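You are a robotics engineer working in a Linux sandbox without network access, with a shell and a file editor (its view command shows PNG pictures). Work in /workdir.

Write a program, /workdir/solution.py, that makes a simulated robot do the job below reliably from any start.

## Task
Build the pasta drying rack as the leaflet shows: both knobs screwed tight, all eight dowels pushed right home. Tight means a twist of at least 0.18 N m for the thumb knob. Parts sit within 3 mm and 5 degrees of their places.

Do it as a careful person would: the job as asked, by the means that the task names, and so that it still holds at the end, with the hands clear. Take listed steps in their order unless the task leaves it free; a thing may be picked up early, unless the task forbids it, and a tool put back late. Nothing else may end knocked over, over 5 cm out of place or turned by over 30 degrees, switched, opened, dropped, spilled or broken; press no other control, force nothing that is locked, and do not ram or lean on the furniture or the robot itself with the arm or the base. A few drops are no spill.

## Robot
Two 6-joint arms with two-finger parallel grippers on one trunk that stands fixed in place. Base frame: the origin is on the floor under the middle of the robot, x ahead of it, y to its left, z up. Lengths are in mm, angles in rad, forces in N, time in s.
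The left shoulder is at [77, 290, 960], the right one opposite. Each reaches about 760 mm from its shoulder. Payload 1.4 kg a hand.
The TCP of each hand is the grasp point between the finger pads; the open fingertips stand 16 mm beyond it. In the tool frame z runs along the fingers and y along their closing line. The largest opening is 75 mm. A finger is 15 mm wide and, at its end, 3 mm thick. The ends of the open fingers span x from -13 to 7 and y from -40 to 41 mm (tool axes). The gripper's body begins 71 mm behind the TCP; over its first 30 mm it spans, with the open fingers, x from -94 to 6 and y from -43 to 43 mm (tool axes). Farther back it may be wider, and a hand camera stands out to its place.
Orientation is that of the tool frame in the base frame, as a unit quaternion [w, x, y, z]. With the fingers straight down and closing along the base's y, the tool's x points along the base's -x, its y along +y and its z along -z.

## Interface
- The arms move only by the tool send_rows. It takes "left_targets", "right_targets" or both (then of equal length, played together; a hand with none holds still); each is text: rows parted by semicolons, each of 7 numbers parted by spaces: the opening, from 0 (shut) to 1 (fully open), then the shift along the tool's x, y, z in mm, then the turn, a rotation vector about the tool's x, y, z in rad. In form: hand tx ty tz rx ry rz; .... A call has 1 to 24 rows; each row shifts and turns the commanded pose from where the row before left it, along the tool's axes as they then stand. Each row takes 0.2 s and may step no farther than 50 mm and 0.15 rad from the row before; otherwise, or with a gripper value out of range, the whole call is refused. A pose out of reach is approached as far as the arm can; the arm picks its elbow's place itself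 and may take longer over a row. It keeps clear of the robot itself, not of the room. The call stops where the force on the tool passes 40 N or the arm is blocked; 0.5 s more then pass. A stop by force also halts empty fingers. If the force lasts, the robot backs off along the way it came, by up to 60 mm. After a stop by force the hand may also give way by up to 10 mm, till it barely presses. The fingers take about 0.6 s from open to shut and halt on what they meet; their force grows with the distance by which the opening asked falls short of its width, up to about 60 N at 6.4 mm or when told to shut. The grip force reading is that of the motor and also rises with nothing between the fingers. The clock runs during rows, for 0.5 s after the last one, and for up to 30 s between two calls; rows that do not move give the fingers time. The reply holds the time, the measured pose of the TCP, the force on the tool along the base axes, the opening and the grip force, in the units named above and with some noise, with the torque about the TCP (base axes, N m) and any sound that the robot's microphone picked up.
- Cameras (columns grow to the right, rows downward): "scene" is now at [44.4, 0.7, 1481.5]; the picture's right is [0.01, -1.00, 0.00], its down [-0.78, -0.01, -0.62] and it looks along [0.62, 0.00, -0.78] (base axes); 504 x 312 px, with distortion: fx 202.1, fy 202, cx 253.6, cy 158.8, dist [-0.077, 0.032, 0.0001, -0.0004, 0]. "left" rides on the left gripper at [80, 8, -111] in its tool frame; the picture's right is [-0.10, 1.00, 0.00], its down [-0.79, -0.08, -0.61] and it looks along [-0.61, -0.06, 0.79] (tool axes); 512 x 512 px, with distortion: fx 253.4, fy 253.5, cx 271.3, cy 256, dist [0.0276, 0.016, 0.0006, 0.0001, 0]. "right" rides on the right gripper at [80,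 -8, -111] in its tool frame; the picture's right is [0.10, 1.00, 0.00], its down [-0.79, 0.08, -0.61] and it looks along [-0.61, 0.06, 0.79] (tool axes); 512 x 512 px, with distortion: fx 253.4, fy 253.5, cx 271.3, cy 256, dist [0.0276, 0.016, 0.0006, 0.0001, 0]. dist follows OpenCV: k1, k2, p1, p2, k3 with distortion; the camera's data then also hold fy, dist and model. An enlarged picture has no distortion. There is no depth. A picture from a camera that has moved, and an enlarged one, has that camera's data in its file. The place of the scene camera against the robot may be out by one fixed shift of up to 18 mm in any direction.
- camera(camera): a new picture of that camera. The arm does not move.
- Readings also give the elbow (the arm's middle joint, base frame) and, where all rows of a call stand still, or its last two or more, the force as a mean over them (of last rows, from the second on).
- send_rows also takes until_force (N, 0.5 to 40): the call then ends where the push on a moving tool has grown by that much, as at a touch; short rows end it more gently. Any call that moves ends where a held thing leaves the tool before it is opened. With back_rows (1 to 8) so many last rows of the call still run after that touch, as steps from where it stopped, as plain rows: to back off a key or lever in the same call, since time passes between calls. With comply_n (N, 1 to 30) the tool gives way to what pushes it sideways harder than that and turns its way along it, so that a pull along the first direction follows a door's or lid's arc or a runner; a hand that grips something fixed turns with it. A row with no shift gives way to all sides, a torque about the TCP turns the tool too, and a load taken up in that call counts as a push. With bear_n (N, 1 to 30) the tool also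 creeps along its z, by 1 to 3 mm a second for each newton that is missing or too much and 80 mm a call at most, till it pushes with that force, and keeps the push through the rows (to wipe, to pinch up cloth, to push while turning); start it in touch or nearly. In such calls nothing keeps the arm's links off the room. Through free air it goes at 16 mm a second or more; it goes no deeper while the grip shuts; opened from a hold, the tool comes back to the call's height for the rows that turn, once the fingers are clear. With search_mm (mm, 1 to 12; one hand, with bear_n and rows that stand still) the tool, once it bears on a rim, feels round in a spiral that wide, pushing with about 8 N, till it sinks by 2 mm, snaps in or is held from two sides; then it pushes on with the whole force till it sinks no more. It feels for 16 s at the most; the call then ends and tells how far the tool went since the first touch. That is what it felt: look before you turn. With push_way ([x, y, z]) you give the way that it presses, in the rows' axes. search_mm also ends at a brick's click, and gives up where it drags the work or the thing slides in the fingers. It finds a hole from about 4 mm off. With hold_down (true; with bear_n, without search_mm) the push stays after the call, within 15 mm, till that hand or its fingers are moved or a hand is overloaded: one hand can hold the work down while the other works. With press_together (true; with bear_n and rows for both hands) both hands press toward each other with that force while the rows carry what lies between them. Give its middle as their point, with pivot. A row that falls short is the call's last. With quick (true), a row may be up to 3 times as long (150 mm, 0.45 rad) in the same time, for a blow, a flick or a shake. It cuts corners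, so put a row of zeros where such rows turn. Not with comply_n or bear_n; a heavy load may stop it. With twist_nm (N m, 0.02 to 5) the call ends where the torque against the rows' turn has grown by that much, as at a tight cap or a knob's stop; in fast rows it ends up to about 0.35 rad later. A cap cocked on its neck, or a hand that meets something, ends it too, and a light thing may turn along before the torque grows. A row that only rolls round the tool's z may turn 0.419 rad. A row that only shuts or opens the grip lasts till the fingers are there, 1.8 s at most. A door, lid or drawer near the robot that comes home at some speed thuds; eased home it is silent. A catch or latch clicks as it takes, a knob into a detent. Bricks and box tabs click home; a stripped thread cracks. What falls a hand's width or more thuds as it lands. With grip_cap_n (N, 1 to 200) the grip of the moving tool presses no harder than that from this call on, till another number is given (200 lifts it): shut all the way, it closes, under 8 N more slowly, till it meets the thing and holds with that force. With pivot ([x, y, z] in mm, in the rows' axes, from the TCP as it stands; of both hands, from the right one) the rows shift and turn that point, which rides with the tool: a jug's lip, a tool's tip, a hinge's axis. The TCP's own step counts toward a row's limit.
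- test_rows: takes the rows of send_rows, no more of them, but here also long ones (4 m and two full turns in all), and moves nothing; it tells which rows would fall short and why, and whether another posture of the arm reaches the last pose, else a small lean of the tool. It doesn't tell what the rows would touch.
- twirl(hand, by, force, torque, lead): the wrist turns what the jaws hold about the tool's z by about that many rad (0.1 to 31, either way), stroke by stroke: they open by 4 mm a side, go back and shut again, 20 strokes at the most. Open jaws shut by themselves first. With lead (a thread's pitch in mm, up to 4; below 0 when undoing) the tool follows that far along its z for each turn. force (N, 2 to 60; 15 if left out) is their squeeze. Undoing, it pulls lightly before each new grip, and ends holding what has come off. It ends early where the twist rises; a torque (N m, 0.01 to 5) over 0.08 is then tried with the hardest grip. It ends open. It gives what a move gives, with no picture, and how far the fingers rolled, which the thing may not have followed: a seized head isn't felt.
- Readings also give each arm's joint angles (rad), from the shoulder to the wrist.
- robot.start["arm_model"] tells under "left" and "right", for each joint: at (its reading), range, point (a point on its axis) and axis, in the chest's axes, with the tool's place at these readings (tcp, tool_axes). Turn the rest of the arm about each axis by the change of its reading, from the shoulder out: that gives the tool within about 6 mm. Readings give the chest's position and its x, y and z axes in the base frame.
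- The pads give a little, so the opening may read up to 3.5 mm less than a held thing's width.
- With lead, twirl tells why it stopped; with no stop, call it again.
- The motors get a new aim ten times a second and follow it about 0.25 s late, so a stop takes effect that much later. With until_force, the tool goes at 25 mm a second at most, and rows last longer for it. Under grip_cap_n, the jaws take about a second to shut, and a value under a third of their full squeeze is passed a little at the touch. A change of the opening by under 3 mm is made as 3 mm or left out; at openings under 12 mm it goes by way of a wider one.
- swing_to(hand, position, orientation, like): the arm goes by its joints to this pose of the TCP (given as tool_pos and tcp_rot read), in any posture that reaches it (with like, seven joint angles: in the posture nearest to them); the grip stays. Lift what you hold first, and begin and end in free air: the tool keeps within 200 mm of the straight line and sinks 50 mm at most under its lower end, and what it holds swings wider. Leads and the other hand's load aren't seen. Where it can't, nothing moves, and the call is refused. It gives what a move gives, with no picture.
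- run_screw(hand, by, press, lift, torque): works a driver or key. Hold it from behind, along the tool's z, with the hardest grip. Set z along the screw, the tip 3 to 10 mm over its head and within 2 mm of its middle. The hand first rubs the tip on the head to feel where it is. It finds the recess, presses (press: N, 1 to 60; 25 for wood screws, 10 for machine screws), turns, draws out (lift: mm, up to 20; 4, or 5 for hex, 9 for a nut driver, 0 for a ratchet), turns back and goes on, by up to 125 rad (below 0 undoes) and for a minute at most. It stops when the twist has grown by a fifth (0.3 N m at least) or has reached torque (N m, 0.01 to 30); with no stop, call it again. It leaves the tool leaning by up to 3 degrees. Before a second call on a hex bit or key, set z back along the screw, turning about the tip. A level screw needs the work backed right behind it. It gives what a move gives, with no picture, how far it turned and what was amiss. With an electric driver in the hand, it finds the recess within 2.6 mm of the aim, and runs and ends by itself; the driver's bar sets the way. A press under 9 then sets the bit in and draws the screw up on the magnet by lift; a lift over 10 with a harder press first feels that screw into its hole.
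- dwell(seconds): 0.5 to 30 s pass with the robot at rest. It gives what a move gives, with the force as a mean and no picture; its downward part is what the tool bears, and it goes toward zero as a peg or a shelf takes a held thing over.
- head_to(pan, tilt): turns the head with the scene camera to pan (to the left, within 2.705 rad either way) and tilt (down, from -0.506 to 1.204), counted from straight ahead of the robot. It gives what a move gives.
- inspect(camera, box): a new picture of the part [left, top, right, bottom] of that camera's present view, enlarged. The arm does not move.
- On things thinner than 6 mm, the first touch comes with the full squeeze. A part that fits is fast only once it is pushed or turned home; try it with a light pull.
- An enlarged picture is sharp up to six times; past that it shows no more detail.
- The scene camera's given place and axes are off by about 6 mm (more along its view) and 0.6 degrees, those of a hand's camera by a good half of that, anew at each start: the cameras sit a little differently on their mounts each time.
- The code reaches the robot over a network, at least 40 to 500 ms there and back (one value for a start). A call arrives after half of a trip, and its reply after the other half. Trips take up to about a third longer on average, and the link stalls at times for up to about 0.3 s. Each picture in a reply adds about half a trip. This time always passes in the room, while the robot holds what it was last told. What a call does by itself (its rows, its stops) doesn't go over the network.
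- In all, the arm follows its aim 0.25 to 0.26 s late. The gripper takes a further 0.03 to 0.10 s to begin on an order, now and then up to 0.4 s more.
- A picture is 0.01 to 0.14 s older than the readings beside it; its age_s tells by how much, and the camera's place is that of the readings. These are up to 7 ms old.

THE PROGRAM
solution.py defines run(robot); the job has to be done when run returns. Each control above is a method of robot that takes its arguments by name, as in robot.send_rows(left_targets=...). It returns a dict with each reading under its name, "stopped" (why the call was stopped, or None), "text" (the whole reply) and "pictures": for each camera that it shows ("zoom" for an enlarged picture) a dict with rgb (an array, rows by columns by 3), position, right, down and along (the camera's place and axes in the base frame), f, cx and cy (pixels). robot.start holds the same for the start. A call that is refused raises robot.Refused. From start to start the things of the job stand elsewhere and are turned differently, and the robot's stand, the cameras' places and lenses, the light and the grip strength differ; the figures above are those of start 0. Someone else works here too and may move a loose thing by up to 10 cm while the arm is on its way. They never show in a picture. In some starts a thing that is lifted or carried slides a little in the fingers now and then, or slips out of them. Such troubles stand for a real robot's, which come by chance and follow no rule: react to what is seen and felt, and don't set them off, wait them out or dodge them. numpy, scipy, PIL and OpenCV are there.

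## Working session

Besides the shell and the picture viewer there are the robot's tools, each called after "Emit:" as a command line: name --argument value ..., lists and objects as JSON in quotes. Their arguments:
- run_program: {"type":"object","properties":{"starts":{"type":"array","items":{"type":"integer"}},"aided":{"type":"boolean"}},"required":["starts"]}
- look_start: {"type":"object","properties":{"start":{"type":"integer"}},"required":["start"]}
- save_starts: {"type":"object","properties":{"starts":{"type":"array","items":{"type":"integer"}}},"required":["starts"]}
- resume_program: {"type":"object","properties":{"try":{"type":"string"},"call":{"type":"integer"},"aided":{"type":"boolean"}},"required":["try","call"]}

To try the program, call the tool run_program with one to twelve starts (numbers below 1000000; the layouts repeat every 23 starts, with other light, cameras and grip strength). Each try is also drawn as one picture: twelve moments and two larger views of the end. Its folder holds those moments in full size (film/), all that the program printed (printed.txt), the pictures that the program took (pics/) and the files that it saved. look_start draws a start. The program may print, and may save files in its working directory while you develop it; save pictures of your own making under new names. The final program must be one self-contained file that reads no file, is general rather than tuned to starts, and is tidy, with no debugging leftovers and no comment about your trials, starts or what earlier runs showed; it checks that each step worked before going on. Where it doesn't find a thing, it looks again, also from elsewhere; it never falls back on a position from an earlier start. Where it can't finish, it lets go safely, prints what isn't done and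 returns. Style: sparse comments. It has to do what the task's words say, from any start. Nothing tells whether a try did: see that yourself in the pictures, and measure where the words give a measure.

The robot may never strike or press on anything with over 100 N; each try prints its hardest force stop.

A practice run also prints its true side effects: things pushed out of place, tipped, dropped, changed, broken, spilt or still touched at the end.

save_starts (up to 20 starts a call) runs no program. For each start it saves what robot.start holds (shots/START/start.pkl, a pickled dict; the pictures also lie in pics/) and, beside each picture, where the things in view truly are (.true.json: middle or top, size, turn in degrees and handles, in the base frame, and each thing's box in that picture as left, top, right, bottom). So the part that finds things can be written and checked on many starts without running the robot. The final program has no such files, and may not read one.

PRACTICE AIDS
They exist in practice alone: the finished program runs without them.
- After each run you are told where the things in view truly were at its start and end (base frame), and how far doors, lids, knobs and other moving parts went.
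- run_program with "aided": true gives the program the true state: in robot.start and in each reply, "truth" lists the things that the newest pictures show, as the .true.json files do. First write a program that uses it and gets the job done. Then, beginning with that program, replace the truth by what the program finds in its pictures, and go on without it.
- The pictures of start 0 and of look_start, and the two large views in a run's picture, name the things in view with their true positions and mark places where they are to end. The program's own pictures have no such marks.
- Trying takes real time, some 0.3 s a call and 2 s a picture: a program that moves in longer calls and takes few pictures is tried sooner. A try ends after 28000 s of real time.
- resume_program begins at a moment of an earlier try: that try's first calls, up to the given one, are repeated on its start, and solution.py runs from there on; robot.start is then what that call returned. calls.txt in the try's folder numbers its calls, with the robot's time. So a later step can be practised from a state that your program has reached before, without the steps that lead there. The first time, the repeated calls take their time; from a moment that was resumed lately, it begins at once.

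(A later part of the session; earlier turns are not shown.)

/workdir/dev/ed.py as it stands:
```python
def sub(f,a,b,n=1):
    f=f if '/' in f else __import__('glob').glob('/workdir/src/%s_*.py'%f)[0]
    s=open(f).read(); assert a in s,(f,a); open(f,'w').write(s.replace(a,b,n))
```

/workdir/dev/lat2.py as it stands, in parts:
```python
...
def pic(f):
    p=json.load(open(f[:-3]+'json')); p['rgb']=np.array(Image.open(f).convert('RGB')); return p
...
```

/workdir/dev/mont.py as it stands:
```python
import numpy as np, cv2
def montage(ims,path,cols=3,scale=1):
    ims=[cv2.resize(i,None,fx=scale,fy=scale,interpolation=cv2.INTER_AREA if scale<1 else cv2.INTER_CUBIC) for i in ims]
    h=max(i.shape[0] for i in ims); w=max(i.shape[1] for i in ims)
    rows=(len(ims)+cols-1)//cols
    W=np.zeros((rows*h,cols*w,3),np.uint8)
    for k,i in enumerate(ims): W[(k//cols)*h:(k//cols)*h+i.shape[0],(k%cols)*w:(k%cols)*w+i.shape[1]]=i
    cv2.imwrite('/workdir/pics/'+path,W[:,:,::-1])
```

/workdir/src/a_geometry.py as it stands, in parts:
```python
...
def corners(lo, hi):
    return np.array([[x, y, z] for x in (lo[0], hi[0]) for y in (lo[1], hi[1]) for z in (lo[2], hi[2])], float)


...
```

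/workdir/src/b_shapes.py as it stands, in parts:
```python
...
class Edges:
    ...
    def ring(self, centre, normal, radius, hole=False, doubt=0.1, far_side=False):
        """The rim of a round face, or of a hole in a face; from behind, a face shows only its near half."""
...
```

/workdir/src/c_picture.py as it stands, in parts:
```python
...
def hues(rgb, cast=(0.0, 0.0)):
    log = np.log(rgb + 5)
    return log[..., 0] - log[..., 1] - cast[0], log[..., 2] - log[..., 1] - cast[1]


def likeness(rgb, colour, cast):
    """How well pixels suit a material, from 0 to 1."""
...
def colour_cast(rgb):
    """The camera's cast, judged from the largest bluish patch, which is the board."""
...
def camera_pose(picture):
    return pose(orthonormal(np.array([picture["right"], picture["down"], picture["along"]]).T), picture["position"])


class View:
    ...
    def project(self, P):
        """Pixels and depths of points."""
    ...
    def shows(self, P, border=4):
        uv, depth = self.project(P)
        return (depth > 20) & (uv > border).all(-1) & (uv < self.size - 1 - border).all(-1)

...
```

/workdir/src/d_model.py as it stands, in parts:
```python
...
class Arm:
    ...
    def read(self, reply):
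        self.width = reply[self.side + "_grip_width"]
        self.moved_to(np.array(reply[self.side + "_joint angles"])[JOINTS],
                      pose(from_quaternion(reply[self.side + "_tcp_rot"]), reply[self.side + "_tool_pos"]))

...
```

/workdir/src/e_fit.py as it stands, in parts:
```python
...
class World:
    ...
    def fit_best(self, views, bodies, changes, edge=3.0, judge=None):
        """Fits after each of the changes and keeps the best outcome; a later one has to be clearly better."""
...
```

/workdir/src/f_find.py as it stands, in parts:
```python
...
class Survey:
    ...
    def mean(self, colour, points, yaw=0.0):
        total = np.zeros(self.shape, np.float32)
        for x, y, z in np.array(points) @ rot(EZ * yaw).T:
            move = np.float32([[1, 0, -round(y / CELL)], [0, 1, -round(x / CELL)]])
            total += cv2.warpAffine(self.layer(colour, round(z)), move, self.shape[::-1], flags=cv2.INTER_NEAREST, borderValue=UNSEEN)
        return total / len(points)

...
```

Emit:
run_program --starts '[3,26,49,72,19,9,10,0,21,15]' --aided true

```text
start 3: the program ran to its end; ended at 30 s after 42 calls; force stops 0; side effects: none; picture: runs/050_start3/film.png
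truly, at the start (base frame, mm): pasta rack foot middle [479.0, 9.0, 762.0], turned 91.0 degrees; pasta rack post middle [528.0, -114.0, 864.0], turned -91.0 degrees; pasta rack post middle [527.0, -194.0, 864.0], turned -91.0 degrees; pasta rack beam middle [473.0, 132.0, 767.0], turned -83.0 degrees; drying dowel middle [320.0, 319.0, 766.0], turned 179.0 degrees; drying dowel middle [360.0, 318.0, 766.0], turned 179.0 degrees; drying dowel middle [400.0, 318.0, 766.0], turned 179.0 degrees; drying dowel middle [440.0, 317.0, 766.0], turned 179.0 degrees; drying dowel middle [311.0, -281.0, 766.0], turned 179.0 degrees; drying dowel middle [351.0, -282.0, 766.0], turned 179.0 degrees; drying dowel middle [391.0, -282.0, 766.0], turned 179.0 degrees; drying dowel middle [431.0, -283.0, 766.0], turned 179.0 degrees; thumb knob middle [453.0, -104.0, 760.0], turned 93.0 degrees; thumb knob middle [218.0, -111.0, 748.0], turned -69.0 degrees; blue work board middle [430.0, 17.0, 754.0], turned -91.0 degrees
truly, at the end (base frame, mm): pasta rack foot middle [479.0, 9.0, 762.0], turned 91.0 degrees; pasta rack post middle [528.0, -114.0, 864.0], turned -91.0 degrees; pasta rack post middle [527.0, -194.0, 864.0], turned -91.0 degrees; pasta rack beam middle [473.0, 132.0, 767.0], turned -83.0 degrees; drying dowel middle [320.0, 319.0, 766.0], turned 179.0 degrees; drying dowel middle [360.0, 318.0, 766.0], turned 179.0 degrees; drying dowel middle [400.0, 318.0, 766.0], turned 179.0 degrees; drying dowel middle [440.0, 317.0, 766.0], turned 179.0 degrees; drying dowel middle [311.0, -281.0, 766.0], turned 179.0 degrees; drying dowel middle [351.0, -282.0, 766.0], turned 179.0 degrees; drying dowel middle [391.0, -282.0, 766.0], turned 179.0 degrees; drying dowel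 middle [431.0, -283.0, 766.0], turned 179.0 degrees; thumb knob middle [453.0, -104.0, 760.0], turned 93.0 degrees; thumb knob middle [218.0, -111.0, 748.0], turned -69.0 degrees; yellow t-shirt middle [560.0, -547.0, 772.0], its own corners (two of the hem, then the upper outer ends) [[565.0, -626.0, 741.0], [556.0, -554.0, 741.0], [659.0, -498.0, 741.0], [484.0, -602.0, 741.0]], the middle of its top edge [583.0, -463.0, 745.0], 20% lying open; checked towel middle [575.0, 570.0, 764.0], its own corners [[472.0, 656.0, 745.0], [549.0, 576.0, 741.0], [693.0, 578.0, 741.0], [609.0, 462.0, 742.0]], 16% lying open

start 26: the program ran to its end; ended at 34 s after 42 calls; force stops 0; side effects: none; picture: runs/050_start26/film.png
truly, at the start (base frame, mm): pasta rack foot middle [479.0, 9.0, 762.0], turned 91.0 degrees; pasta rack post middle [528.0, -114.0, 864.0], turned -91.0 degrees; pasta rack post middle [527.0, -194.0, 864.0], turned -91.0 degrees; pasta rack beam middle [473.0, 132.0, 767.0], turned -83.0 degrees; drying dowel middle [320.0, 319.0, 766.0], turned 179.0 degrees; drying dowel middle [360.0, 318.0, 766.0], turned 179.0 degrees; drying dowel middle [400.0, 318.0, 766.0], turned 179.0 degrees; drying dowel middle [440.0, 317.0, 766.0], turned 179.0 degrees; drying dowel middle [311.0, -281.0, 766.0], turned 179.0 degrees; drying dowel middle [351.0, -282.0, 766.0], turned 179.0 degrees; drying dowel middle [391.0, -282.0, 766.0], turned 179.0 degrees; drying dowel middle [431.0, -283.0, 766.0], turned 179.0 degrees; thumb knob middle [453.0, -104.0, 760.0], turned 93.0 degrees; thumb knob middle [218.0, -111.0, 748.0], turned -69.0 degrees; blue work board middle [430.0, 17.0, 754.0], turned -91.0 degrees
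truly, at the end (base frame, mm): pasta rack foot middle [479.0, 9.0, 762.0], turned 91.0 degrees; pasta rack post middle [528.0, -114.0, 864.0], turned -91.0 degrees; pasta rack post middle [527.0, -194.0, 864.0], turned -91.0 degrees; pasta rack beam middle [473.0, 132.0, 767.0], turned -83.0 degrees; drying dowel middle [320.0, 319.0, 766.0], turned 179.0 degrees; drying dowel middle [360.0, 318.0, 766.0], turned 179.0 degrees; drying dowel middle [400.0, 318.0, 766.0], turned 179.0 degrees; drying dowel middle [440.0, 317.0, 766.0], turned 179.0 degrees; drying dowel middle [311.0, -281.0, 766.0], turned 179.0 degrees; drying dowel middle [351.0, -282.0, 766.0], turned 179.0 degrees; drying dowel middle [391.0, -282.0, 766.0], turned 179.0 degrees; drying dowel middle [431.0, -283.0, 766.0], turned 179.0 degrees; thumb knob middle [453.0, -104.0, 760.0], turned 93.0 degrees; thumb knob middle [218.0, -111.0, 748.0], turned -69.0 degrees; yellow t-shirt middle [560.0, -547.0, 772.0], its own corners (two of the hem, then the upper outer ends) [[565.0, -626.0, 741.0], [556.0, -554.0, 741.0], [659.0, -498.0, 741.0], [484.0, -602.0, 741.0]], the middle of its top edge [583.0, -463.0, 745.0], 20% lying open; checked towel middle [575.0, 570.0, 764.0], its own corners [[472.0, 656.0, 745.0], [549.0, 576.0, 741.0], [693.0, 578.0, 741.0], [609.0, 462.0, 742.0]], 16% lying open

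start 49: the program ran to its end; ended at 50 s after 42 calls; force stops 0; side effects: none; picture: runs/050_start49/film.png
truly, at the start (base frame, mm): pasta rack foot middle [479.0, 9.0, 762.0], turned 91.0 degrees; pasta rack post middle [528.0, -114.0, 864.0], turned -91.0 degrees; pasta rack post middle [527.0, -194.0, 864.0], turned -91.0 degrees; pasta rack beam middle [473.0, 132.0, 767.0], turned -83.0 degrees; drying dowel middle [320.0, 319.0, 766.0], turned 179.0 degrees; drying dowel middle [360.0, 318.0, 766.0], turned 179.0 degrees; drying dowel middle [400.0, 318.0, 766.0], turned 179.0 degrees; drying dowel middle [440.0, 317.0, 766.0], turned 179.0 degrees; drying dowel middle [311.0, -281.0, 766.0], turned 179.0 degrees; drying dowel middle [351.0, -282.0, 766.0], turned 179.0 degrees; drying dowel middle [391.0, -282.0, 766.0], turned 179.0 degrees; drying dowel middle [431.0, -283.0, 766.0], turned 179.0 degrees; thumb knob middle [453.0, -104.0, 760.0], turned 93.0 degrees; thumb knob middle [218.0, -111.0, 748.0], turned -69.0 degrees; blue work board middle [430.0, 17.0, 754.0], turned -91.0 degrees
truly, at the end (base frame, mm): pasta rack foot middle [479.0, 9.0, 762.0], turned 91.0 degrees; pasta rack post middle [528.0, -114.0, 864.0], turned -91.0 degrees; pasta rack post middle [527.0, -194.0, 864.0], turned -91.0 degrees; pasta rack beam middle [473.0, 132.0, 767.0], turned -83.0 degrees; drying dowel middle [320.0, 319.0, 766.0], turned 179.0 degrees; drying dowel middle [360.0, 318.0, 766.0], turned 179.0 degrees; drying dowel middle [400.0, 318.0, 766.0], turned 179.0 degrees; drying dowel middle [440.0, 317.0, 766.0], turned 179.0 degrees; drying dowel middle [311.0, -281.0, 766.0], turned 179.0 degrees; drying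 dowel middle [351.0, -282.0, 766.0], turned 179.0 degrees; drying dowel middle [391.0, -282.0, 766.0], turned 179.0 degrees; drying dowel middle [431.0, -283.0, 766.0], turned 179.0 degrees; thumb knob middle [453.0, -104.0, 760.0], turned 93.0 degrees; thumb knob middle [218.0, -111.0, 748.0], turned -69.0 degrees; yellow t-shirt middle [560.0, -547.0, 772.0], its own corners (two of the hem, then the upper outer ends) [[565.0, -626.0, 741.0], [556.0, -554.0, 741.0], [659.0, -498.0, 741.0], [484.0, -602.0, 741.0]], the middle of its top edge [583.0, -463.0, 745.0], 20% lying open; checked towel middle [575.0, 570.0, 764.0], its own corners [[472.0, 656.0, 745.0], [549.0, 576.0, 741.0], [693.0, 578.0, 741.0], [609.0, 462.0, 742.0]], 16% lying open

start 72: the program ran to its end; ended at 26 s after 35 calls; force stops 0; side effects: none; picture: runs/050_start72/film.png
truly, at the start (base frame, mm): pasta rack foot middle [479.0, 9.0, 762.0], turned 91.0 degrees; pasta rack post middle [528.0, -114.0, 864.0], turned -91.0 degrees; pasta rack post middle [527.0, -194.0, 864.0], turned -91.0 degrees; pasta rack beam middle [473.0, 132.0, 767.0], turned -83.0 degrees; drying dowel middle [320.0, 319.0, 766.0], turned 179.0 degrees; drying dowel middle [360.0, 318.0, 766.0], turned 179.0 degrees; drying dowel middle [400.0, 318.0, 766.0], turned 179.0 degrees; drying dowel middle [440.0, 317.0, 766.0], turned 179.0 degrees; drying dowel middle [311.0, -281.0, 766.0], turned 179.0 degrees; drying dowel middle [351.0, -282.0, 766.0], turned 179.0 degrees; drying dowel middle [391.0, -282.0, 766.0], turned 179.0 degrees; drying dowel middle [431.0, -283.0, 766.0], turned 179.0 degrees; thumb knob middle [453.0, -104.0, 760.0], turned 93.0 degrees; thumb knob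 middle [218.0, -111.0, 748.0], turned -69.0 degrees; blue work board middle [430.0, 17.0, 754.0], turned -91.0 degrees; yellow t-shirt middle [560.0, -547.0, 772.0], its own corners (two of the hem, then the upper outer ends) [[565.0, -626.0, 741.0], [556.0, -554.0, 741.0], [659.0, -498.0, 741.0], [484.0, -602.0, 741.0]], the middle of its top edge [583.0, -463.0, 745.0], 20% lying open
truly, at the end (base frame, mm): pasta rack foot middle [479.0, 9.0, 762.0], turned 91.0 degrees; pasta rack post middle [528.0, -114.0, 864.0], turned -91.0 degrees; pasta rack post middle [527.0, -194.0, 864.0], turned -91.0 degrees; pasta rack beam middle [473.0, 132.0, 767.0], turned -83.0 degrees; drying dowel middle [320.0, 319.0, 766.0], turned 179.0 degrees; drying dowel middle [360.0, 318.0, 766.0], turned 179.0 degrees; drying dowel middle [400.0, 318.0, 766.0], turned 179.0 degrees; drying dowel middle [440.0, 317.0, 766.0], turned 179.0 degrees; drying dowel middle [311.0, -281.0, 766.0], turned 179.0 degrees; drying dowel middle [351.0, -282.0, 766.0], turned 179.0 degrees; drying dowel middle [391.0, -282.0, 766.0], turned 179.0 degrees; drying dowel middle [431.0, -283.0, 766.0], turned 179.0 degrees; thumb knob middle [453.0, -104.0, 760.0], turned 93.0 degrees; thumb knob middle [218.0, -111.0, 748.0], turned -69.0 degrees; yellow t-shirt middle [560.0, -547.0, 772.0], its own corners (two of the hem, then the upper outer ends) [[565.0, -626.0, 741.0], [556.0, -554.0, 741.0], [659.0, -498.0, 741.0], [484.0, -602.0, 741.0]], the middle of its top edge [583.0, -463.0, 745.0], 20% lying open; checked towel middle [575.0, 570.0, 764.0], its own corners [[472.0, 656.0, 745.0], [549.0, 576.0, 741.0], [693.0, 578.0, 741.0], [609.0, 462.0, 742.0]], 16% lying open

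start 19: the program ran to its end; ended at 29 s after 36 calls; force stops 0; side effects: none; picture: runs/050_start19/film.png
truly, at the start (base frame, mm): pasta rack foot middle [457.0, -40.0, 762.0], turned -116.0 degrees; pasta rack post middle [628.0, -173.0, 864.0], turned -92.0 degrees; pasta rack post middle [625.0, -253.0, 864.0], turned -92.0 degrees; pasta rack beam middle [494.0, 110.0, 767.0], turned 89.0 degrees; drying dowel middle [431.0, 265.0, 766.0], turned 178.0 degrees; drying dowel middle [471.0, 264.0, 766.0], turned 178.0 degrees; drying dowel middle [511.0, 262.0, 766.0], turned 178.0 degrees; drying dowel middle [551.0, 261.0, 766.0], turned 178.0 degrees; drying dowel middle [407.0, -334.0, 766.0], turned 178.0 degrees; drying dowel middle [447.0, -336.0, 766.0], turned 178.0 degrees; drying dowel middle [487.0, -337.0, 766.0], turned 178.0 degrees; drying dowel middle [527.0, -339.0, 766.0], turned 178.0 degrees; thumb knob middle [538.0, -187.0, 760.0], turned 178.0 degrees; thumb knob middle [369.0, -190.0, 760.0], turned -51.0 degrees; blue work board middle [534.0, -39.0, 754.0], turned -92.0 degrees
truly, at the end (base frame, mm): pasta rack foot middle [457.0, -40.0, 762.0], turned -116.0 degrees; pasta rack post middle [628.0, -173.0, 864.0], turned -92.0 degrees; pasta rack post middle [625.0, -253.0, 864.0], turned -92.0 degrees; pasta rack beam middle [494.0, 110.0, 767.0], turned 89.0 degrees; drying dowel middle [431.0, 265.0, 766.0], turned 178.0 degrees; drying dowel middle [471.0, 264.0, 766.0], turned 178.0 degrees; drying dowel middle [511.0, 262.0, 766.0], turned 178.0 degrees; drying dowel middle [551.0, 261.0, 766.0], turned 178.0 degrees; drying dowel middle [407.0, -334.0, 766.0], turned 178.0 degrees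; drying dowel middle [447.0, -336.0, 766.0], turned 178.0 degrees; drying dowel middle [487.0, -337.0, 766.0], turned 178.0 degrees; drying dowel middle [527.0, -339.0, 766.0], turned 178.0 degrees; thumb knob middle [538.0, -187.0, 760.0], turned 178.0 degrees; thumb knob middle [369.0, -190.0, 760.0], turned -51.0 degrees

start 9: the program ran to its end; ended at 28 s after 35 calls; force stops 0; side effects: none; picture: runs/050_start9/film.png
truly, at the start (base frame, mm): pasta rack foot middle [554.0, 34.0, 762.0], turned 106.0 degrees; pasta rack post middle [653.0, -115.0, 864.0], turned -90.0 degrees; pasta rack post middle [652.0, -195.0, 864.0], turned -90.0 degrees; pasta rack beam middle [545.0, 196.0, 767.0], turned -91.0 degrees; drying dowel middle [438.0, 315.0, 766.0], turned 180.0 degrees; drying dowel middle [478.0, 315.0, 766.0], turned 180.0 degrees; drying dowel middle [518.0, 315.0, 766.0], turned 180.0 degrees; drying dowel middle [558.0, 315.0, 766.0], turned 180.0 degrees; drying dowel middle [437.0, -285.0, 766.0], turned 180.0 degrees; drying dowel middle [477.0, -285.0, 766.0], turned 180.0 degrees; drying dowel middle [517.0, -285.0, 766.0], turned 180.0 degrees; drying dowel middle [557.0, -285.0, 766.0], turned 180.0 degrees; thumb knob middle [543.0, -125.0, 760.0], turned -90.0 degrees; thumb knob middle [378.0, -83.0, 755.0], turned 94.0 degrees; blue work board middle [553.0, 15.0, 754.0], turned -90.0 degrees
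truly, at the end (base frame, mm): pasta rack foot middle [554.0, 34.0, 762.0], turned 106.0 degrees; pasta rack post middle [653.0, -115.0, 864.0], turned -90.0 degrees; pasta rack post middle [652.0, -195.0, 864.0], turned -90.0 degrees; pasta rack beam middle [545.0, 196.0, 767.0], turned -91.0 degrees; drying dowel middle [438.0, 315.0, 766.0], turned 180.0 degrees; drying dowel middle [478.0, 315.0, 766.0], turned 180.0 degrees; drying dowel middle [518.0, 315.0, 766.0], turned 180.0 degrees; drying dowel middle [558.0, 315.0, 766.0], turned 180.0 degrees; drying dowel middle [437.0, -285.0, 766.0], turned 180.0 degrees; drying dowel middle [477.0, -285.0, 766.0], turned 180.0 degrees; drying dowel middle [517.0, -285.0, 766.0], turned 180.0 degrees; drying dowel middle [557.0, -285.0, 766.0], turned 180.0 degrees; thumb knob middle [543.0, -125.0, 760.0], turned -90.0 degrees; thumb knob middle [378.0, -83.0, 755.0], turned 94.0 degrees

start 10: the program ran to its end; ended at 31 s after 35 calls; force stops 0; side effects: none; picture: runs/050_start10/film.png
truly, at the start (base frame, mm): pasta rack foot middle [558.0, -25.0, 762.0], turned -88.0 degrees; pasta rack post middle [642.0, -153.0, 864.0], turned -88.0 degrees; pasta rack post middle [644.0, -233.0, 864.0], turned -88.0 degrees; pasta rack beam middle [499.0, 114.0, 767.0], turned 93.0 degrees; drying dowel middle [414.0, 270.0, 766.0], turned -178.0 degrees; drying dowel middle [454.0, 272.0, 766.0], turned -178.0 degrees; drying dowel middle [494.0, 273.0, 766.0], turned -178.0 degrees; drying dowel middle [534.0, 274.0, 766.0], turned -178.0 degrees; drying dowel middle [432.0, -329.0, 766.0], turned -178.0 degrees; drying dowel middle [472.0, -328.0, 766.0], turned -178.0 degrees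; drying dowel middle [512.0, -327.0, 766.0], turned -178.0 degrees; drying dowel middle [552.0, -326.0, 766.0], turned -178.0 degrees; thumb knob middle [553.0, -131.0, 760.0], turned 80.0 degrees; thumb knob middle [373.0, -111.0, 757.0], turned -97.0 degrees; blue work board middle [538.0, -26.0, 754.0], turned -88.0 degrees
truly, at the end (base frame, mm): pasta rack foot middle [558.0, -25.0, 762.0], turned -88.0 degrees; pasta rack post middle [642.0, -153.0, 864.0], turned -88.0 degrees; pasta rack post middle [644.0, -233.0, 864.0], turned -88.0 degrees; pasta rack beam middle [499.0, 114.0, 767.0], turned 93.0 degrees; drying dowel middle [414.0, 270.0, 766.0], turned -178.0 degrees; drying dowel middle [454.0, 272.0, 766.0], turned -178.0 degrees; drying dowel middle [494.0, 273.0, 766.0], turned -178.0 degrees; drying dowel middle [534.0, 274.0, 766.0], turned -178.0 degrees; drying dowel middle [432.0, -329.0, 766.0], turned -178.0 degrees; drying dowel middle [472.0, -328.0, 766.0], turned -178.0 degrees; drying dowel middle [512.0, -327.0, 766.0], turned -178.0 degrees; drying dowel middle [552.0, -326.0, 766.0], turned -178.0 degrees; thumb knob middle [553.0, -131.0, 760.0], turned 80.0 degrees; thumb knob middle [373.0, -111.0, 757.0], turned -97.0 degrees

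start 0: the program ran to its end; ended at 24 s after 37 calls; force stops 0; side effects: none; picture: runs/050_start0/film.png
truly, at the start (base frame, mm): pasta rack foot middle [495.0, 1.0, 762.0], turned -88.0 degrees; pasta rack post middle [683.0, -113.0, 864.0], turned -90.0 degrees; pasta rack post middle [683.0, -193.0, 864.0], turned -90.0 degrees; pasta rack beam middle [471.0, 155.0, 767.0], turned 78.0 degrees; drying dowel middle [464.0, 315.0, 766.0], turned -179.0 degrees; drying dowel middle [504.0, 315.0, 766.0], turned -179.0 degrees; drying dowel middle [544.0, 316.0, 766.0], turned -179.0 degrees; drying dowel middle [584.0, 316.0, 766.0], turned -179.0 degrees; drying dowel middle [469.0, -285.0, 766.0], turned -180.0 degrees; drying dowel middle [509.0, -285.0, 766.0], turned -180.0 degrees; drying dowel middle [549.0, -284.0, 766.0], turned -180.0 degrees; drying dowel middle [589.0, -284.0, 766.0], turned -180.0 degrees; thumb knob middle [621.0, -136.0, 760.0], turned -23.0 degrees; thumb knob middle [432.0, -150.0, 760.0], turned -31.0 degrees; blue work board middle [581.0, 16.0, 754.0], turned -90.0 degrees
truly, at the end (base frame, mm): pasta rack foot middle [495.0, 1.0, 762.0], turned -88.0 degrees; pasta rack post middle [683.0, -113.0, 864.0], turned -90.0 degrees; pasta rack post middle [683.0, -193.0, 864.0], turned -90.0 degrees; pasta rack beam middle [471.0, 155.0, 767.0], turned 78.0 degrees; drying dowel middle [464.0, 315.0, 766.0], turned -179.0 degrees; drying dowel middle [504.0, 315.0, 766.0], turned -179.0 degrees; drying dowel middle [544.0, 316.0, 766.0], turned -179.0 degrees; drying dowel middle [584.0, 316.0, 766.0], turned -179.0 degrees; drying dowel middle [469.0, -285.0, 766.0], turned -180.0 degrees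; drying dowel middle [509.0, -285.0, 766.0], turned -180.0 degrees; drying dowel middle [549.0, -284.0, 766.0], turned -180.0 degrees; drying dowel middle [589.0, -284.0, 766.0], turned -180.0 degrees; thumb knob middle [621.0, -136.0, 760.0], turned -23.0 degrees; thumb knob middle [432.0, -150.0, 760.0], turned -31.0 degrees

start 21: the program ran to its end; ended at 38 s after 35 calls; force stops 0; side effects: none; picture: runs/050_start21/film.png
truly, at the start (base frame, mm): pasta rack foot middle [470.0, 22.0, 762.0], turned 94.0 degrees; pasta rack post middle [645.0, -98.0, 864.0], turned -88.0 degrees; pasta rack post middle [647.0, -177.0, 864.0], turned -88.0 degrees; pasta rack beam middle [463.0, 137.0, 767.0], turned 94.0 degrees; drying dowel middle [416.0, 325.0, 766.0], turned -178.0 degrees; drying dowel middle [456.0, 327.0, 766.0], turned -178.0 degrees; drying dowel middle [496.0, 328.0, 766.0], turned -178.0 degrees; drying dowel middle [536.0, 329.0, 766.0], turned -178.0 degrees; drying dowel middle [435.0, -274.0, 766.0], turned -178.0 degrees; drying dowel middle [475.0, -273.0, 766.0], turned -178.0 degrees; drying dowel middle [515.0, -272.0, 766.0], turned -178.0 degrees; drying dowel middle [555.0, -270.0, 766.0], turned -178.0 degrees; thumb knob middle [599.0, -140.0, 760.0], turned -137.0 degrees; thumb knob middle [432.0, -132.0, 760.0], turned 78.0 degrees; blue work board middle [541.0, 29.0, 754.0], turned -88.0 degrees
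truly, at the end (base frame, mm): pasta rack foot middle [470.0, 22.0, 762.0], turned 94.0 degrees; pasta rack post middle [645.0, -98.0, 864.0], turned -88.0 degrees; pasta rack post middle [647.0, -177.0, 864.0], turned -88.0 degrees; pasta rack beam middle [463.0, 137.0, 767.0], turned 94.0 degrees; drying dowel middle [416.0, 325.0, 766.0], turned -178.0 degrees; drying dowel middle [456.0, 327.0, 766.0], turned -178.0 degrees; drying dowel middle [496.0, 328.0, 766.0], turned -178.0 degrees; drying dowel middle [536.0, 329.0, 766.0], turned -178.0 degrees; drying dowel middle [435.0, -274.0, 766.0], turned -178.0 degrees; drying dowel middle [475.0, -273.0, 766.0], turned -178.0 degrees; drying dowel middle [515.0, -272.0, 766.0], turned -178.0 degrees; drying dowel middle [555.0, -270.0, 766.0], turned -178.0 degrees; thumb knob middle [599.0, -140.0, 760.0], turned -137.0 degrees; thumb knob middle [432.0, -132.0, 760.0], turned 78.0 degrees

start 15: the program ran to its end; ended at 26 s after 35 calls; force stops 0; side effects: none; picture: runs/050_start15/film.png
truly, at the start (base frame, mm): pasta rack foot middle [555.0, -23.0, 762.0], turned -93.0 degrees; pasta rack post middle [629.0, -156.0, 864.0], turned -93.0 degrees; pasta rack post middle [626.0, -236.0, 864.0], turned -93.0 degrees; pasta rack beam middle [411.0, 116.0, 767.0], turned 79.0 degrees; drying dowel middle [434.0, 283.0, 766.0], turned 177.0 degrees; drying dowel middle [474.0, 281.0, 766.0], turned 177.0 degrees; drying dowel middle [514.0, 279.0, 766.0], turned 177.0 degrees; drying dowel middle [554.0, 278.0, 766.0], turned 177.0 degrees; drying dowel middle [407.0, -316.0, 766.0], turned 177.0 degrees; drying dowel middle [447.0, -318.0, 766.0], turned 177.0 degrees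; drying dowel middle [487.0, -320.0, 766.0], turned 177.0 degrees; drying dowel middle [527.0, -322.0, 766.0], turned 177.0 degrees; thumb knob middle [544.0, -191.0, 760.0], turned -4.0 degrees; thumb knob middle [395.0, -164.0, 760.0], turned -153.0 degrees
truly, at the end (base frame, mm): pasta rack foot middle [555.0, -23.0, 762.0], turned -93.0 degrees; pasta rack post middle [629.0, -156.0, 864.0], turned -93.0 degrees; pasta rack post middle [626.0, -236.0, 864.0], turned -93.0 degrees; pasta rack beam middle [411.0, 116.0, 767.0], turned 79.0 degrees; drying dowel middle [434.0, 283.0, 766.0], turned 177.0 degrees; drying dowel middle [474.0, 281.0, 766.0], turned 177.0 degrees; drying dowel middle [514.0, 279.0, 766.0], turned 177.0 degrees; drying dowel middle [554.0, 278.0, 766.0], turned 177.0 degrees; drying dowel middle [407.0, -316.0, 766.0], turned 177.0 degrees; drying dowel middle [447.0, -318.0, 766.0], turned 177.0 degrees; drying dowel middle [487.0, -320.0, 766.0], turned 177.0 degrees; drying dowel middle [527.0, -322.0, 766.0], turned 177.0 degrees; thumb knob middle [544.0, -191.0, 760.0], turned -4.0 degrees; thumb knob middle [395.0, -164.0, 760.0], turned -153.0 degrees
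```

```bash
cd /workdir; cat > dev/stock.py <<'EOF'
import sys,glob,re,numpy as np
for d in sorted(glob.glob('/workdir/runs/%s_*'%sys.argv[1])):
    L=open(d+'/log.txt').read()
    e=[l for l in L.split('\n') if 'est-true' in l]
    if not e: print(d,'none'); continue
    items=[(n,np.array(v.split(),float)) for n,v in re.findall(r'(\w+) \[([^\]]*)\]',e[0])]
    med=np.median([v for n,v in items],0)
    s=[l.split() for l in L.split('\n') if 'sighting' in l]
    print(d.split('/')[-1],len(items),'off:',[(n,(v-med).round(1).tolist()) for n,v in items if np.abs(v-med).max()>2.5],'| weak:',[' '.join(x[1:3]+x[5:7]) for x in s if float(x[5])<0.82 or int(x[6])<32])
EOF
python3 dev/stock.py 050
```

```text
050_start0 14 off: [] | weak: ['knob 0.78 0.56 39', 'knob 0.73 0.47 41']
050_start10 14 off: [('dowel', [3.2, 2.1, 0.0]), ('dowel', [3.4, 0.8, 0.0]), ('dowel', [3.4, 0.5, 0.0]), ('dowel', [3.4, 0.9, 0.0]), ('dowel', [-2.1, -2.7, 0.0])] | weak: []
050_start15 14 off: [] | weak: []
050_start19 14 off: [] | weak: ['knob 0.74 0.28 43']
050_start21 14 off: [('beam', [-2.3, 1.3, 4.9])] | weak: []
050_start26 13 off: [] | weak: ['knob 0.89 0.0 0', 'knob 0.66 0.6 45', 'knob 0.57 0.35 35', 'knob 0.53 0.33 34', 'knob 0.5 0.36 34', 'knob 0.46 0.0 0', 'knob 0.41 0.42 29', 'knob 0.38 0.38 35']
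050_start3 13 off: [] | weak: ['knob 0.72 0.67 49', 'knob 0.57 0.61 49', 'knob 0.56 0.36 39', 'knob 0.54 0.35 39', 'knob 0.53 0.0 0', 'knob 0.5 0.33 40', 'knob 0.5 0.0 0', 'knob 0.38 0.5 43']
050_start49 13 off: [('dowel', [37.0, -0.6, 0.0]), ('dowel', [36.9, -1.3, 0.0]), ('dowel', [-3.1, 0.0, 0.0]), ('dowel', [36.8, -0.9, 0.0])] | weak: ['knob 0.57 0.33 40', 'knob 0.54 0.29 38', 'knob 0.51 0.37 37', 'knob 0.49 0.43 33', 'knob 0.39 0.46 27', 'knob 0.32 0.27 38', 'knob 0.31 0.6 35', 'knob 0.31 0.39 39']
050_start72 14 off: [('knob', [-3.6, 1.1, 0.5])] | weak: ['knob 0.68 0.72 48']
050_start9 14 off: [] | weak: []
```

```bash
cd /workdir; for s in 3 26 49 72; do echo $s; grep "sighting knob\|kn:" runs/050_start$s/log.txt | awk '/sighting/{print substr($0,1,110), " LAST", f, best; best=""; m=0} /fit/{split($NF,a,"[:/]"); if (a[2]+0>m){m=a[2]+0; best=$1" "$NF}; f=$1}' | head -5; done; grep "sighting beam\|be:" runs/050_start21/log.txt | head
```

```text
3
   sighting knob 1.14 10 False 0.97 51 [ 464.85 -117.09  746.92] [-0.  0.  1.]  LAST fit31 fit22 kn:0.97/51
   sighting knob 0.72 10 False 0.67 49 [ 229.83 -123.7   751.95] [ 0.  0. -1.]  LAST fit41 fit33 kn:0.67/49
   sighting knob 0.57 10 False 0.61 49 [ 226.86 -121.35  751.93] [ 0. -0. -1.]  LAST fit51 fit43 kn:0.61/49
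   sighting knob 0.56 10 False 0.36 39 [758.84 101.94 734.94] [-0.  0.  1.]  LAST fit61 fit52 kn:0.36/39
   sighting knob 0.54 10 False 0.35 39 [753.04 305.4  734.93] [-0.  0.  1.]  LAST fit71 fit68 kn:0.38/39
26
   sighting knob 1.13 10 False 0.96 45 [ 447.26 -101.38  761.83] [-0.  0.  1.]  LAST fit31 fit22 kn:0.96/45
   sighting knob 0.89 10 False 0.0 0 [168.95 513.93 749.82] [0. 0. 1.]  LAST fit31 
   sighting knob 0.66 10 False 0.6 45 [ 209.53 -105.87  766.95] [-0. -0. -1.]  LAST fit51 fit43 kn:0.60/45
   sighting knob 0.57 10 False 0.35 35 [740.71 118.13 749.94] [0. 0. 1.]  LAST fit61 fit57 kn:0.36/28
   sighting knob 0.53 10 False 0.33 34 [734.67 323.69 749.93] [0. 0. 1.]  LAST fit71 fit68 kn:0.40/35
49
   sighting knob 1.15 10 False 0.89 50 [ 431.74 -112.92  761.14] [0. 0. 1.]  LAST fit31 fit22 kn:0.89/50
   sighting knob 0.57 10 False 0.33 40 [723.07 106.85 766.14] [ 0. -0. -1.]  LAST fit41 fit34 kn:0.36/41
   sighting knob 0.54 10 False 0.29 38 [706.88 212.94 749.14] [-0.  0.  1.]  LAST fit51 fit49 kn:0.37/37
   sighting knob 0.51 10 False 0.37 37 [716.96 310.37 749.14] [-0.  0.  1.]  LAST fit61 fit58 kn:0.39/38
   sighting knob 0.49 10 False 0.43 33 [741.91 381.95 764.44] [ 0.69 -0.72  0.  ]  LAST fit71 fit71 kn:0.43/33
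72
   sighting knob 1.14 10 False 0.96 49 [448.28 -93.55 744.96] [0. 0. 1.]  LAST fit31 fit22 kn:0.96/49
   sighting knob 0.68 10 False 0.72 48 [210.5  -98.8  750.01] [-0. -0. -1.]  LAST fit41 fit33 kn:0.72/48
  fit4 [22] s4 t=10 (0.3s) s=1.4 be:0.93/174
  fit5 [22] s4 t=10 (0.4s) s=3.4 be:0.41/150
  fit6 [22] s4 t=10 (0.4s) s=1.8 be:0.96/174
  fit7 [22] s4 t=10 (0.4s) s=1.8 be:0.60/150
  fit8 [22] s4 t=10 (0.3s) s=0.6 be:0.74/177
  fit9 [22] s4 t=10 (0.4s) s=3.8 be:0.44/177
  fit10 [22] s4 t=10 (0.3s) s=1.9 be:0.93/174
  fit11 [22] s4 t=10 (0.2s) s=1.3 be:0.64/180
   sighting beam 0.95 8 False 0.96 174 [452.73 126.03 767.9 ] [ 0.01 -0.1   0.99]
```

```bash
cd /workdir/dev; python3 - <<'EOF'
import cv2,glob,numpy as np
from mont import montage
ims=[cv2.imread('/workdir/runs/050_start%d/ov/%03d_0.jpg'%a)[:,:,::-1] for a in ((3,33),(26,43),(72,33),(3,22))]
ims.append(cv2.imread(sorted(glob.glob('/workdir/runs/050_start49/pics/*scene*.png'))[0])[:,:,::-1])
ims.append(cv2.imread('/workdir/runs/050_start21/ov/006_0.jpg')[:,:,::-1])
montage(ims,'m.png',3)
EOF
```

```text
(no output)
```

View /workdir/pics/m.png

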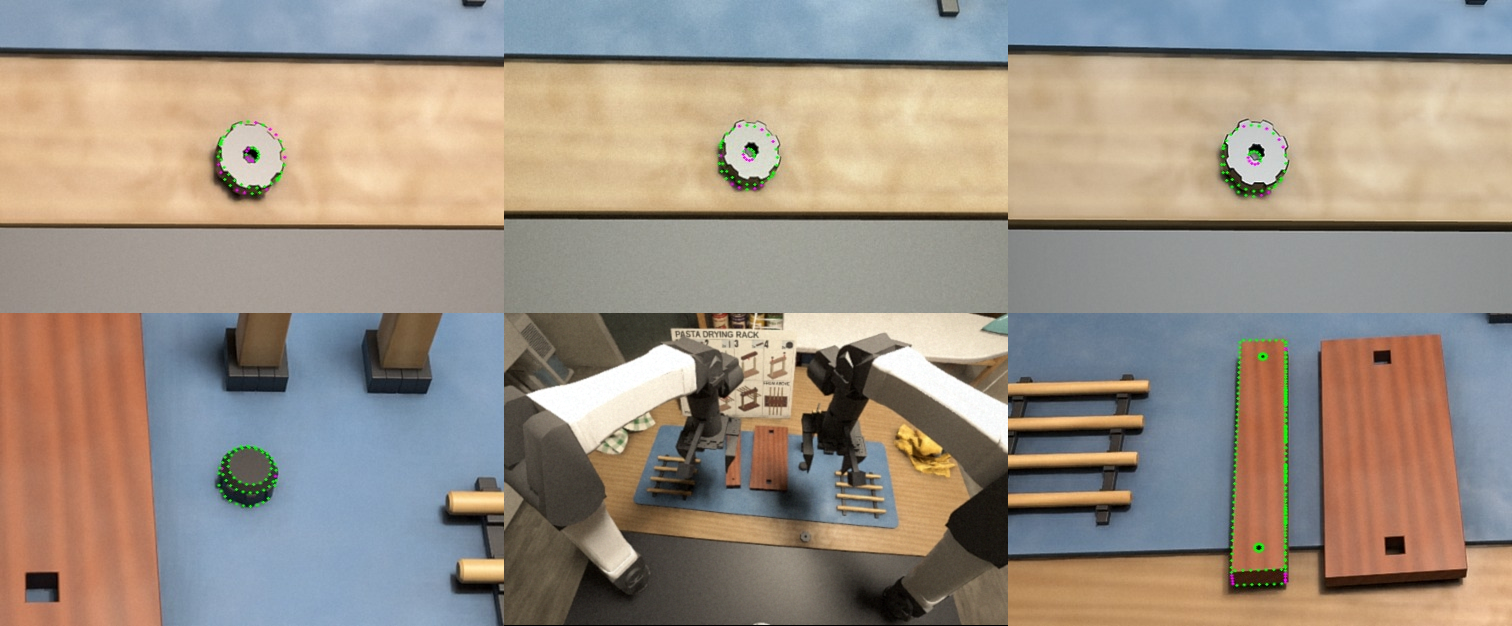

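```bash
cd /workdir/dev; python3 - <<'EOF'
from dbg import *
from lat2 import pic
import json
for s in (3,26,49,72):
    fs=sorted(glob.glob('/workdir/runs/050_start%d/pics/*.png'%s))
    whole=[f for f in fs if 'scene' in f][-1]
    cast=colour_cast(np.float32(cv2.imread(whole)[:,:,::-1]))
    for f in fs[:12]:
        if 'zoom' not in f: continue
        im=np.float32(cv2.imread(f)[:,:,::-1]); p=pic(f)
        class C: 
            def pose(s): return camera_pose(p)
        v=View(p,C()); uv,d=v.project(np.array([[218,-111,757.]]))
        if not v.shows(np.array([[218,-111,757.]]),20).all(): continue
        u0=uv[0].astype(int); crop=im[u0[1]-35:u0[1]+35,u0[0]-35:u0[0]+35]
        u,w=hues(cv2.blur(crop,(5,5)),cast); k=np.unravel_index(((u-w)+(crop.max(-1)<120)*9+(u-w<-0.25)*9).argmin(),u.shape)
        print(s,f[-13:],cast,'f',int(v.f[0]),'least u-v',(u-w)[k].round(2),crop[k],'table',np.median(u-w).round(2)); cv2.imwrite('/tmp/k%d.png'%s,cv2.resize(crop[:,:,::-1],None,fx=4,fy=4)); break
montage([cv2.imread('/tmp/k%d.png'%s)[:,:,::-1] for s in (3,26,49,72)],'m.png',4)
EOF
```

```text
Traceback (most recent call last):
  File "<stdin>", line 16, in <module>
cv2.error: OpenCV(4.12.0) /io/opencv/modules/imgproc/src/box_filter.dispatch.cpp:370: error: (-215:Assertion failed) !_src.empty() in function 'boxFilter'
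```

View /workdir/pics/m.png

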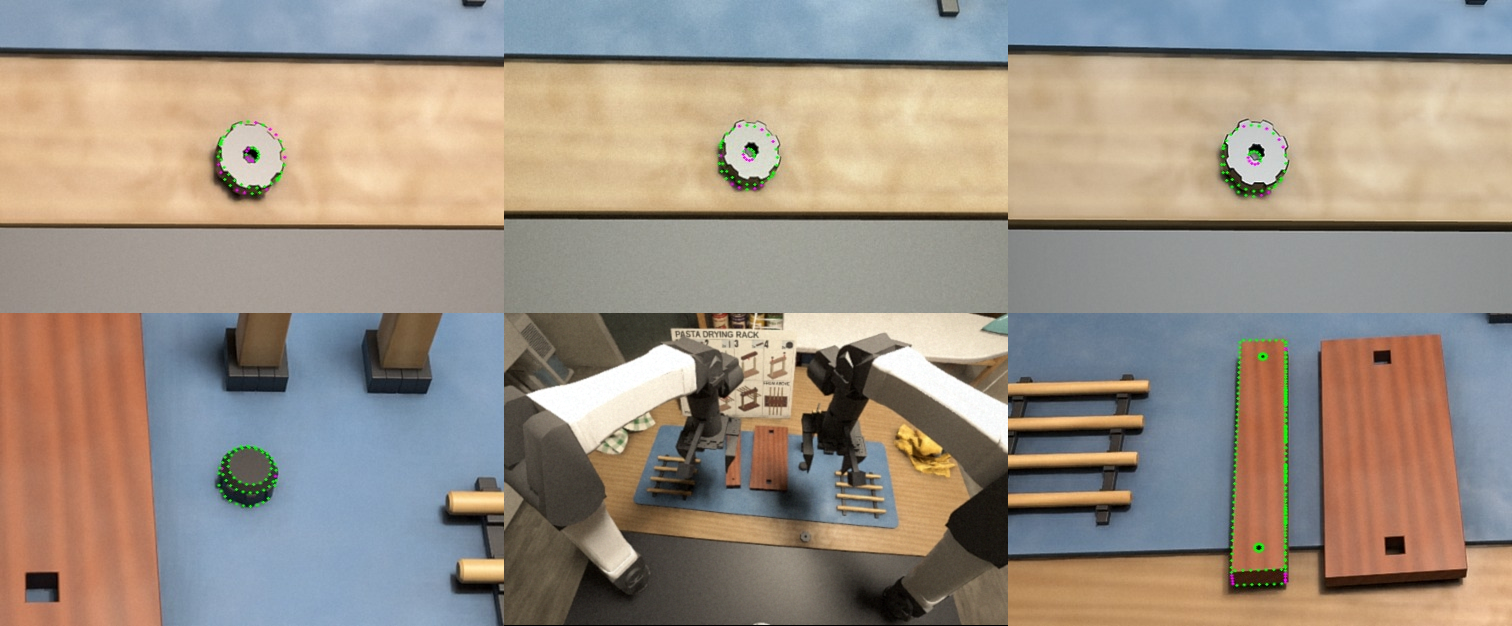

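```bash
cd /workdir; cat > /tmp/e.py <<'EOF'
from ed import sub
sub('f','boxes + [corners(*TRUNK[0])]','boxes + [corners(*TRUNK[0]) - EX * 30]')
sub('b','colour, weight, middle, width, opening = "dark", 0.1, (0, 0, 8), 31.0, 50.0','colour, weight, middle, width, opening = "plain", 0.1, (0, 0, 8), 31.0, 50.0')
sub('c','''    if colour == "grey":
''','''    if colour == "plain":
        return np.maximum(likeness(rgb, "dark", cast), likeness(rgb, "grey", cast))
    if colour == "grey":
''')
sub('c','inner = rgb[:, 1:-5] if colour != "dark" else rgb[:, :-6]','inner = rgb[:, :-6] if colour in ("dark", "plain") else rgb[:, 1:-5]')
sub('b','e.ring(EZ * 0, -EZ, 3.0, hole=True, doubt=0.3)','e.ring(EZ * 0, -EZ, 3.4, hole=True, doubt=0.3)')
sub('e','def fit_best(self, views, bodies, changes, edge=3.0, judge=None):','def fit_best(self, views, bodies, changes, edge=3.0, lead=0.02, judge=None):')
sub('e','edge + 0.02 * abs(best[0])','edge + lead * abs(best[0])')
sub('k','guesses, 0.12, lambda:','guesses, 0.12, judge=lambda:')
sub('h','for g in guesses])\n','for g in guesses], 2.0, 0.08)\n')
sub('h','''        plain = np.maximum(survey.mean("grey", KNOB_TOP), survey.mean("dark", KNOB_TOP))
''','')
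sub('h','bonus=0.5 * plain - 0.3','bonus=0.5 * survey.mean("plain", KNOB_TOP) - 0.3')
sub('h','if max(survey.at(colour, REST_PATTERN, X) for colour in ("dark", "grey")) > 0.4','if survey.at("plain", REST_PATTERN, X) > 0.4')
EOF
cd dev; python3 - < /tmp/e.py && echo ok
```

```text
ok
```

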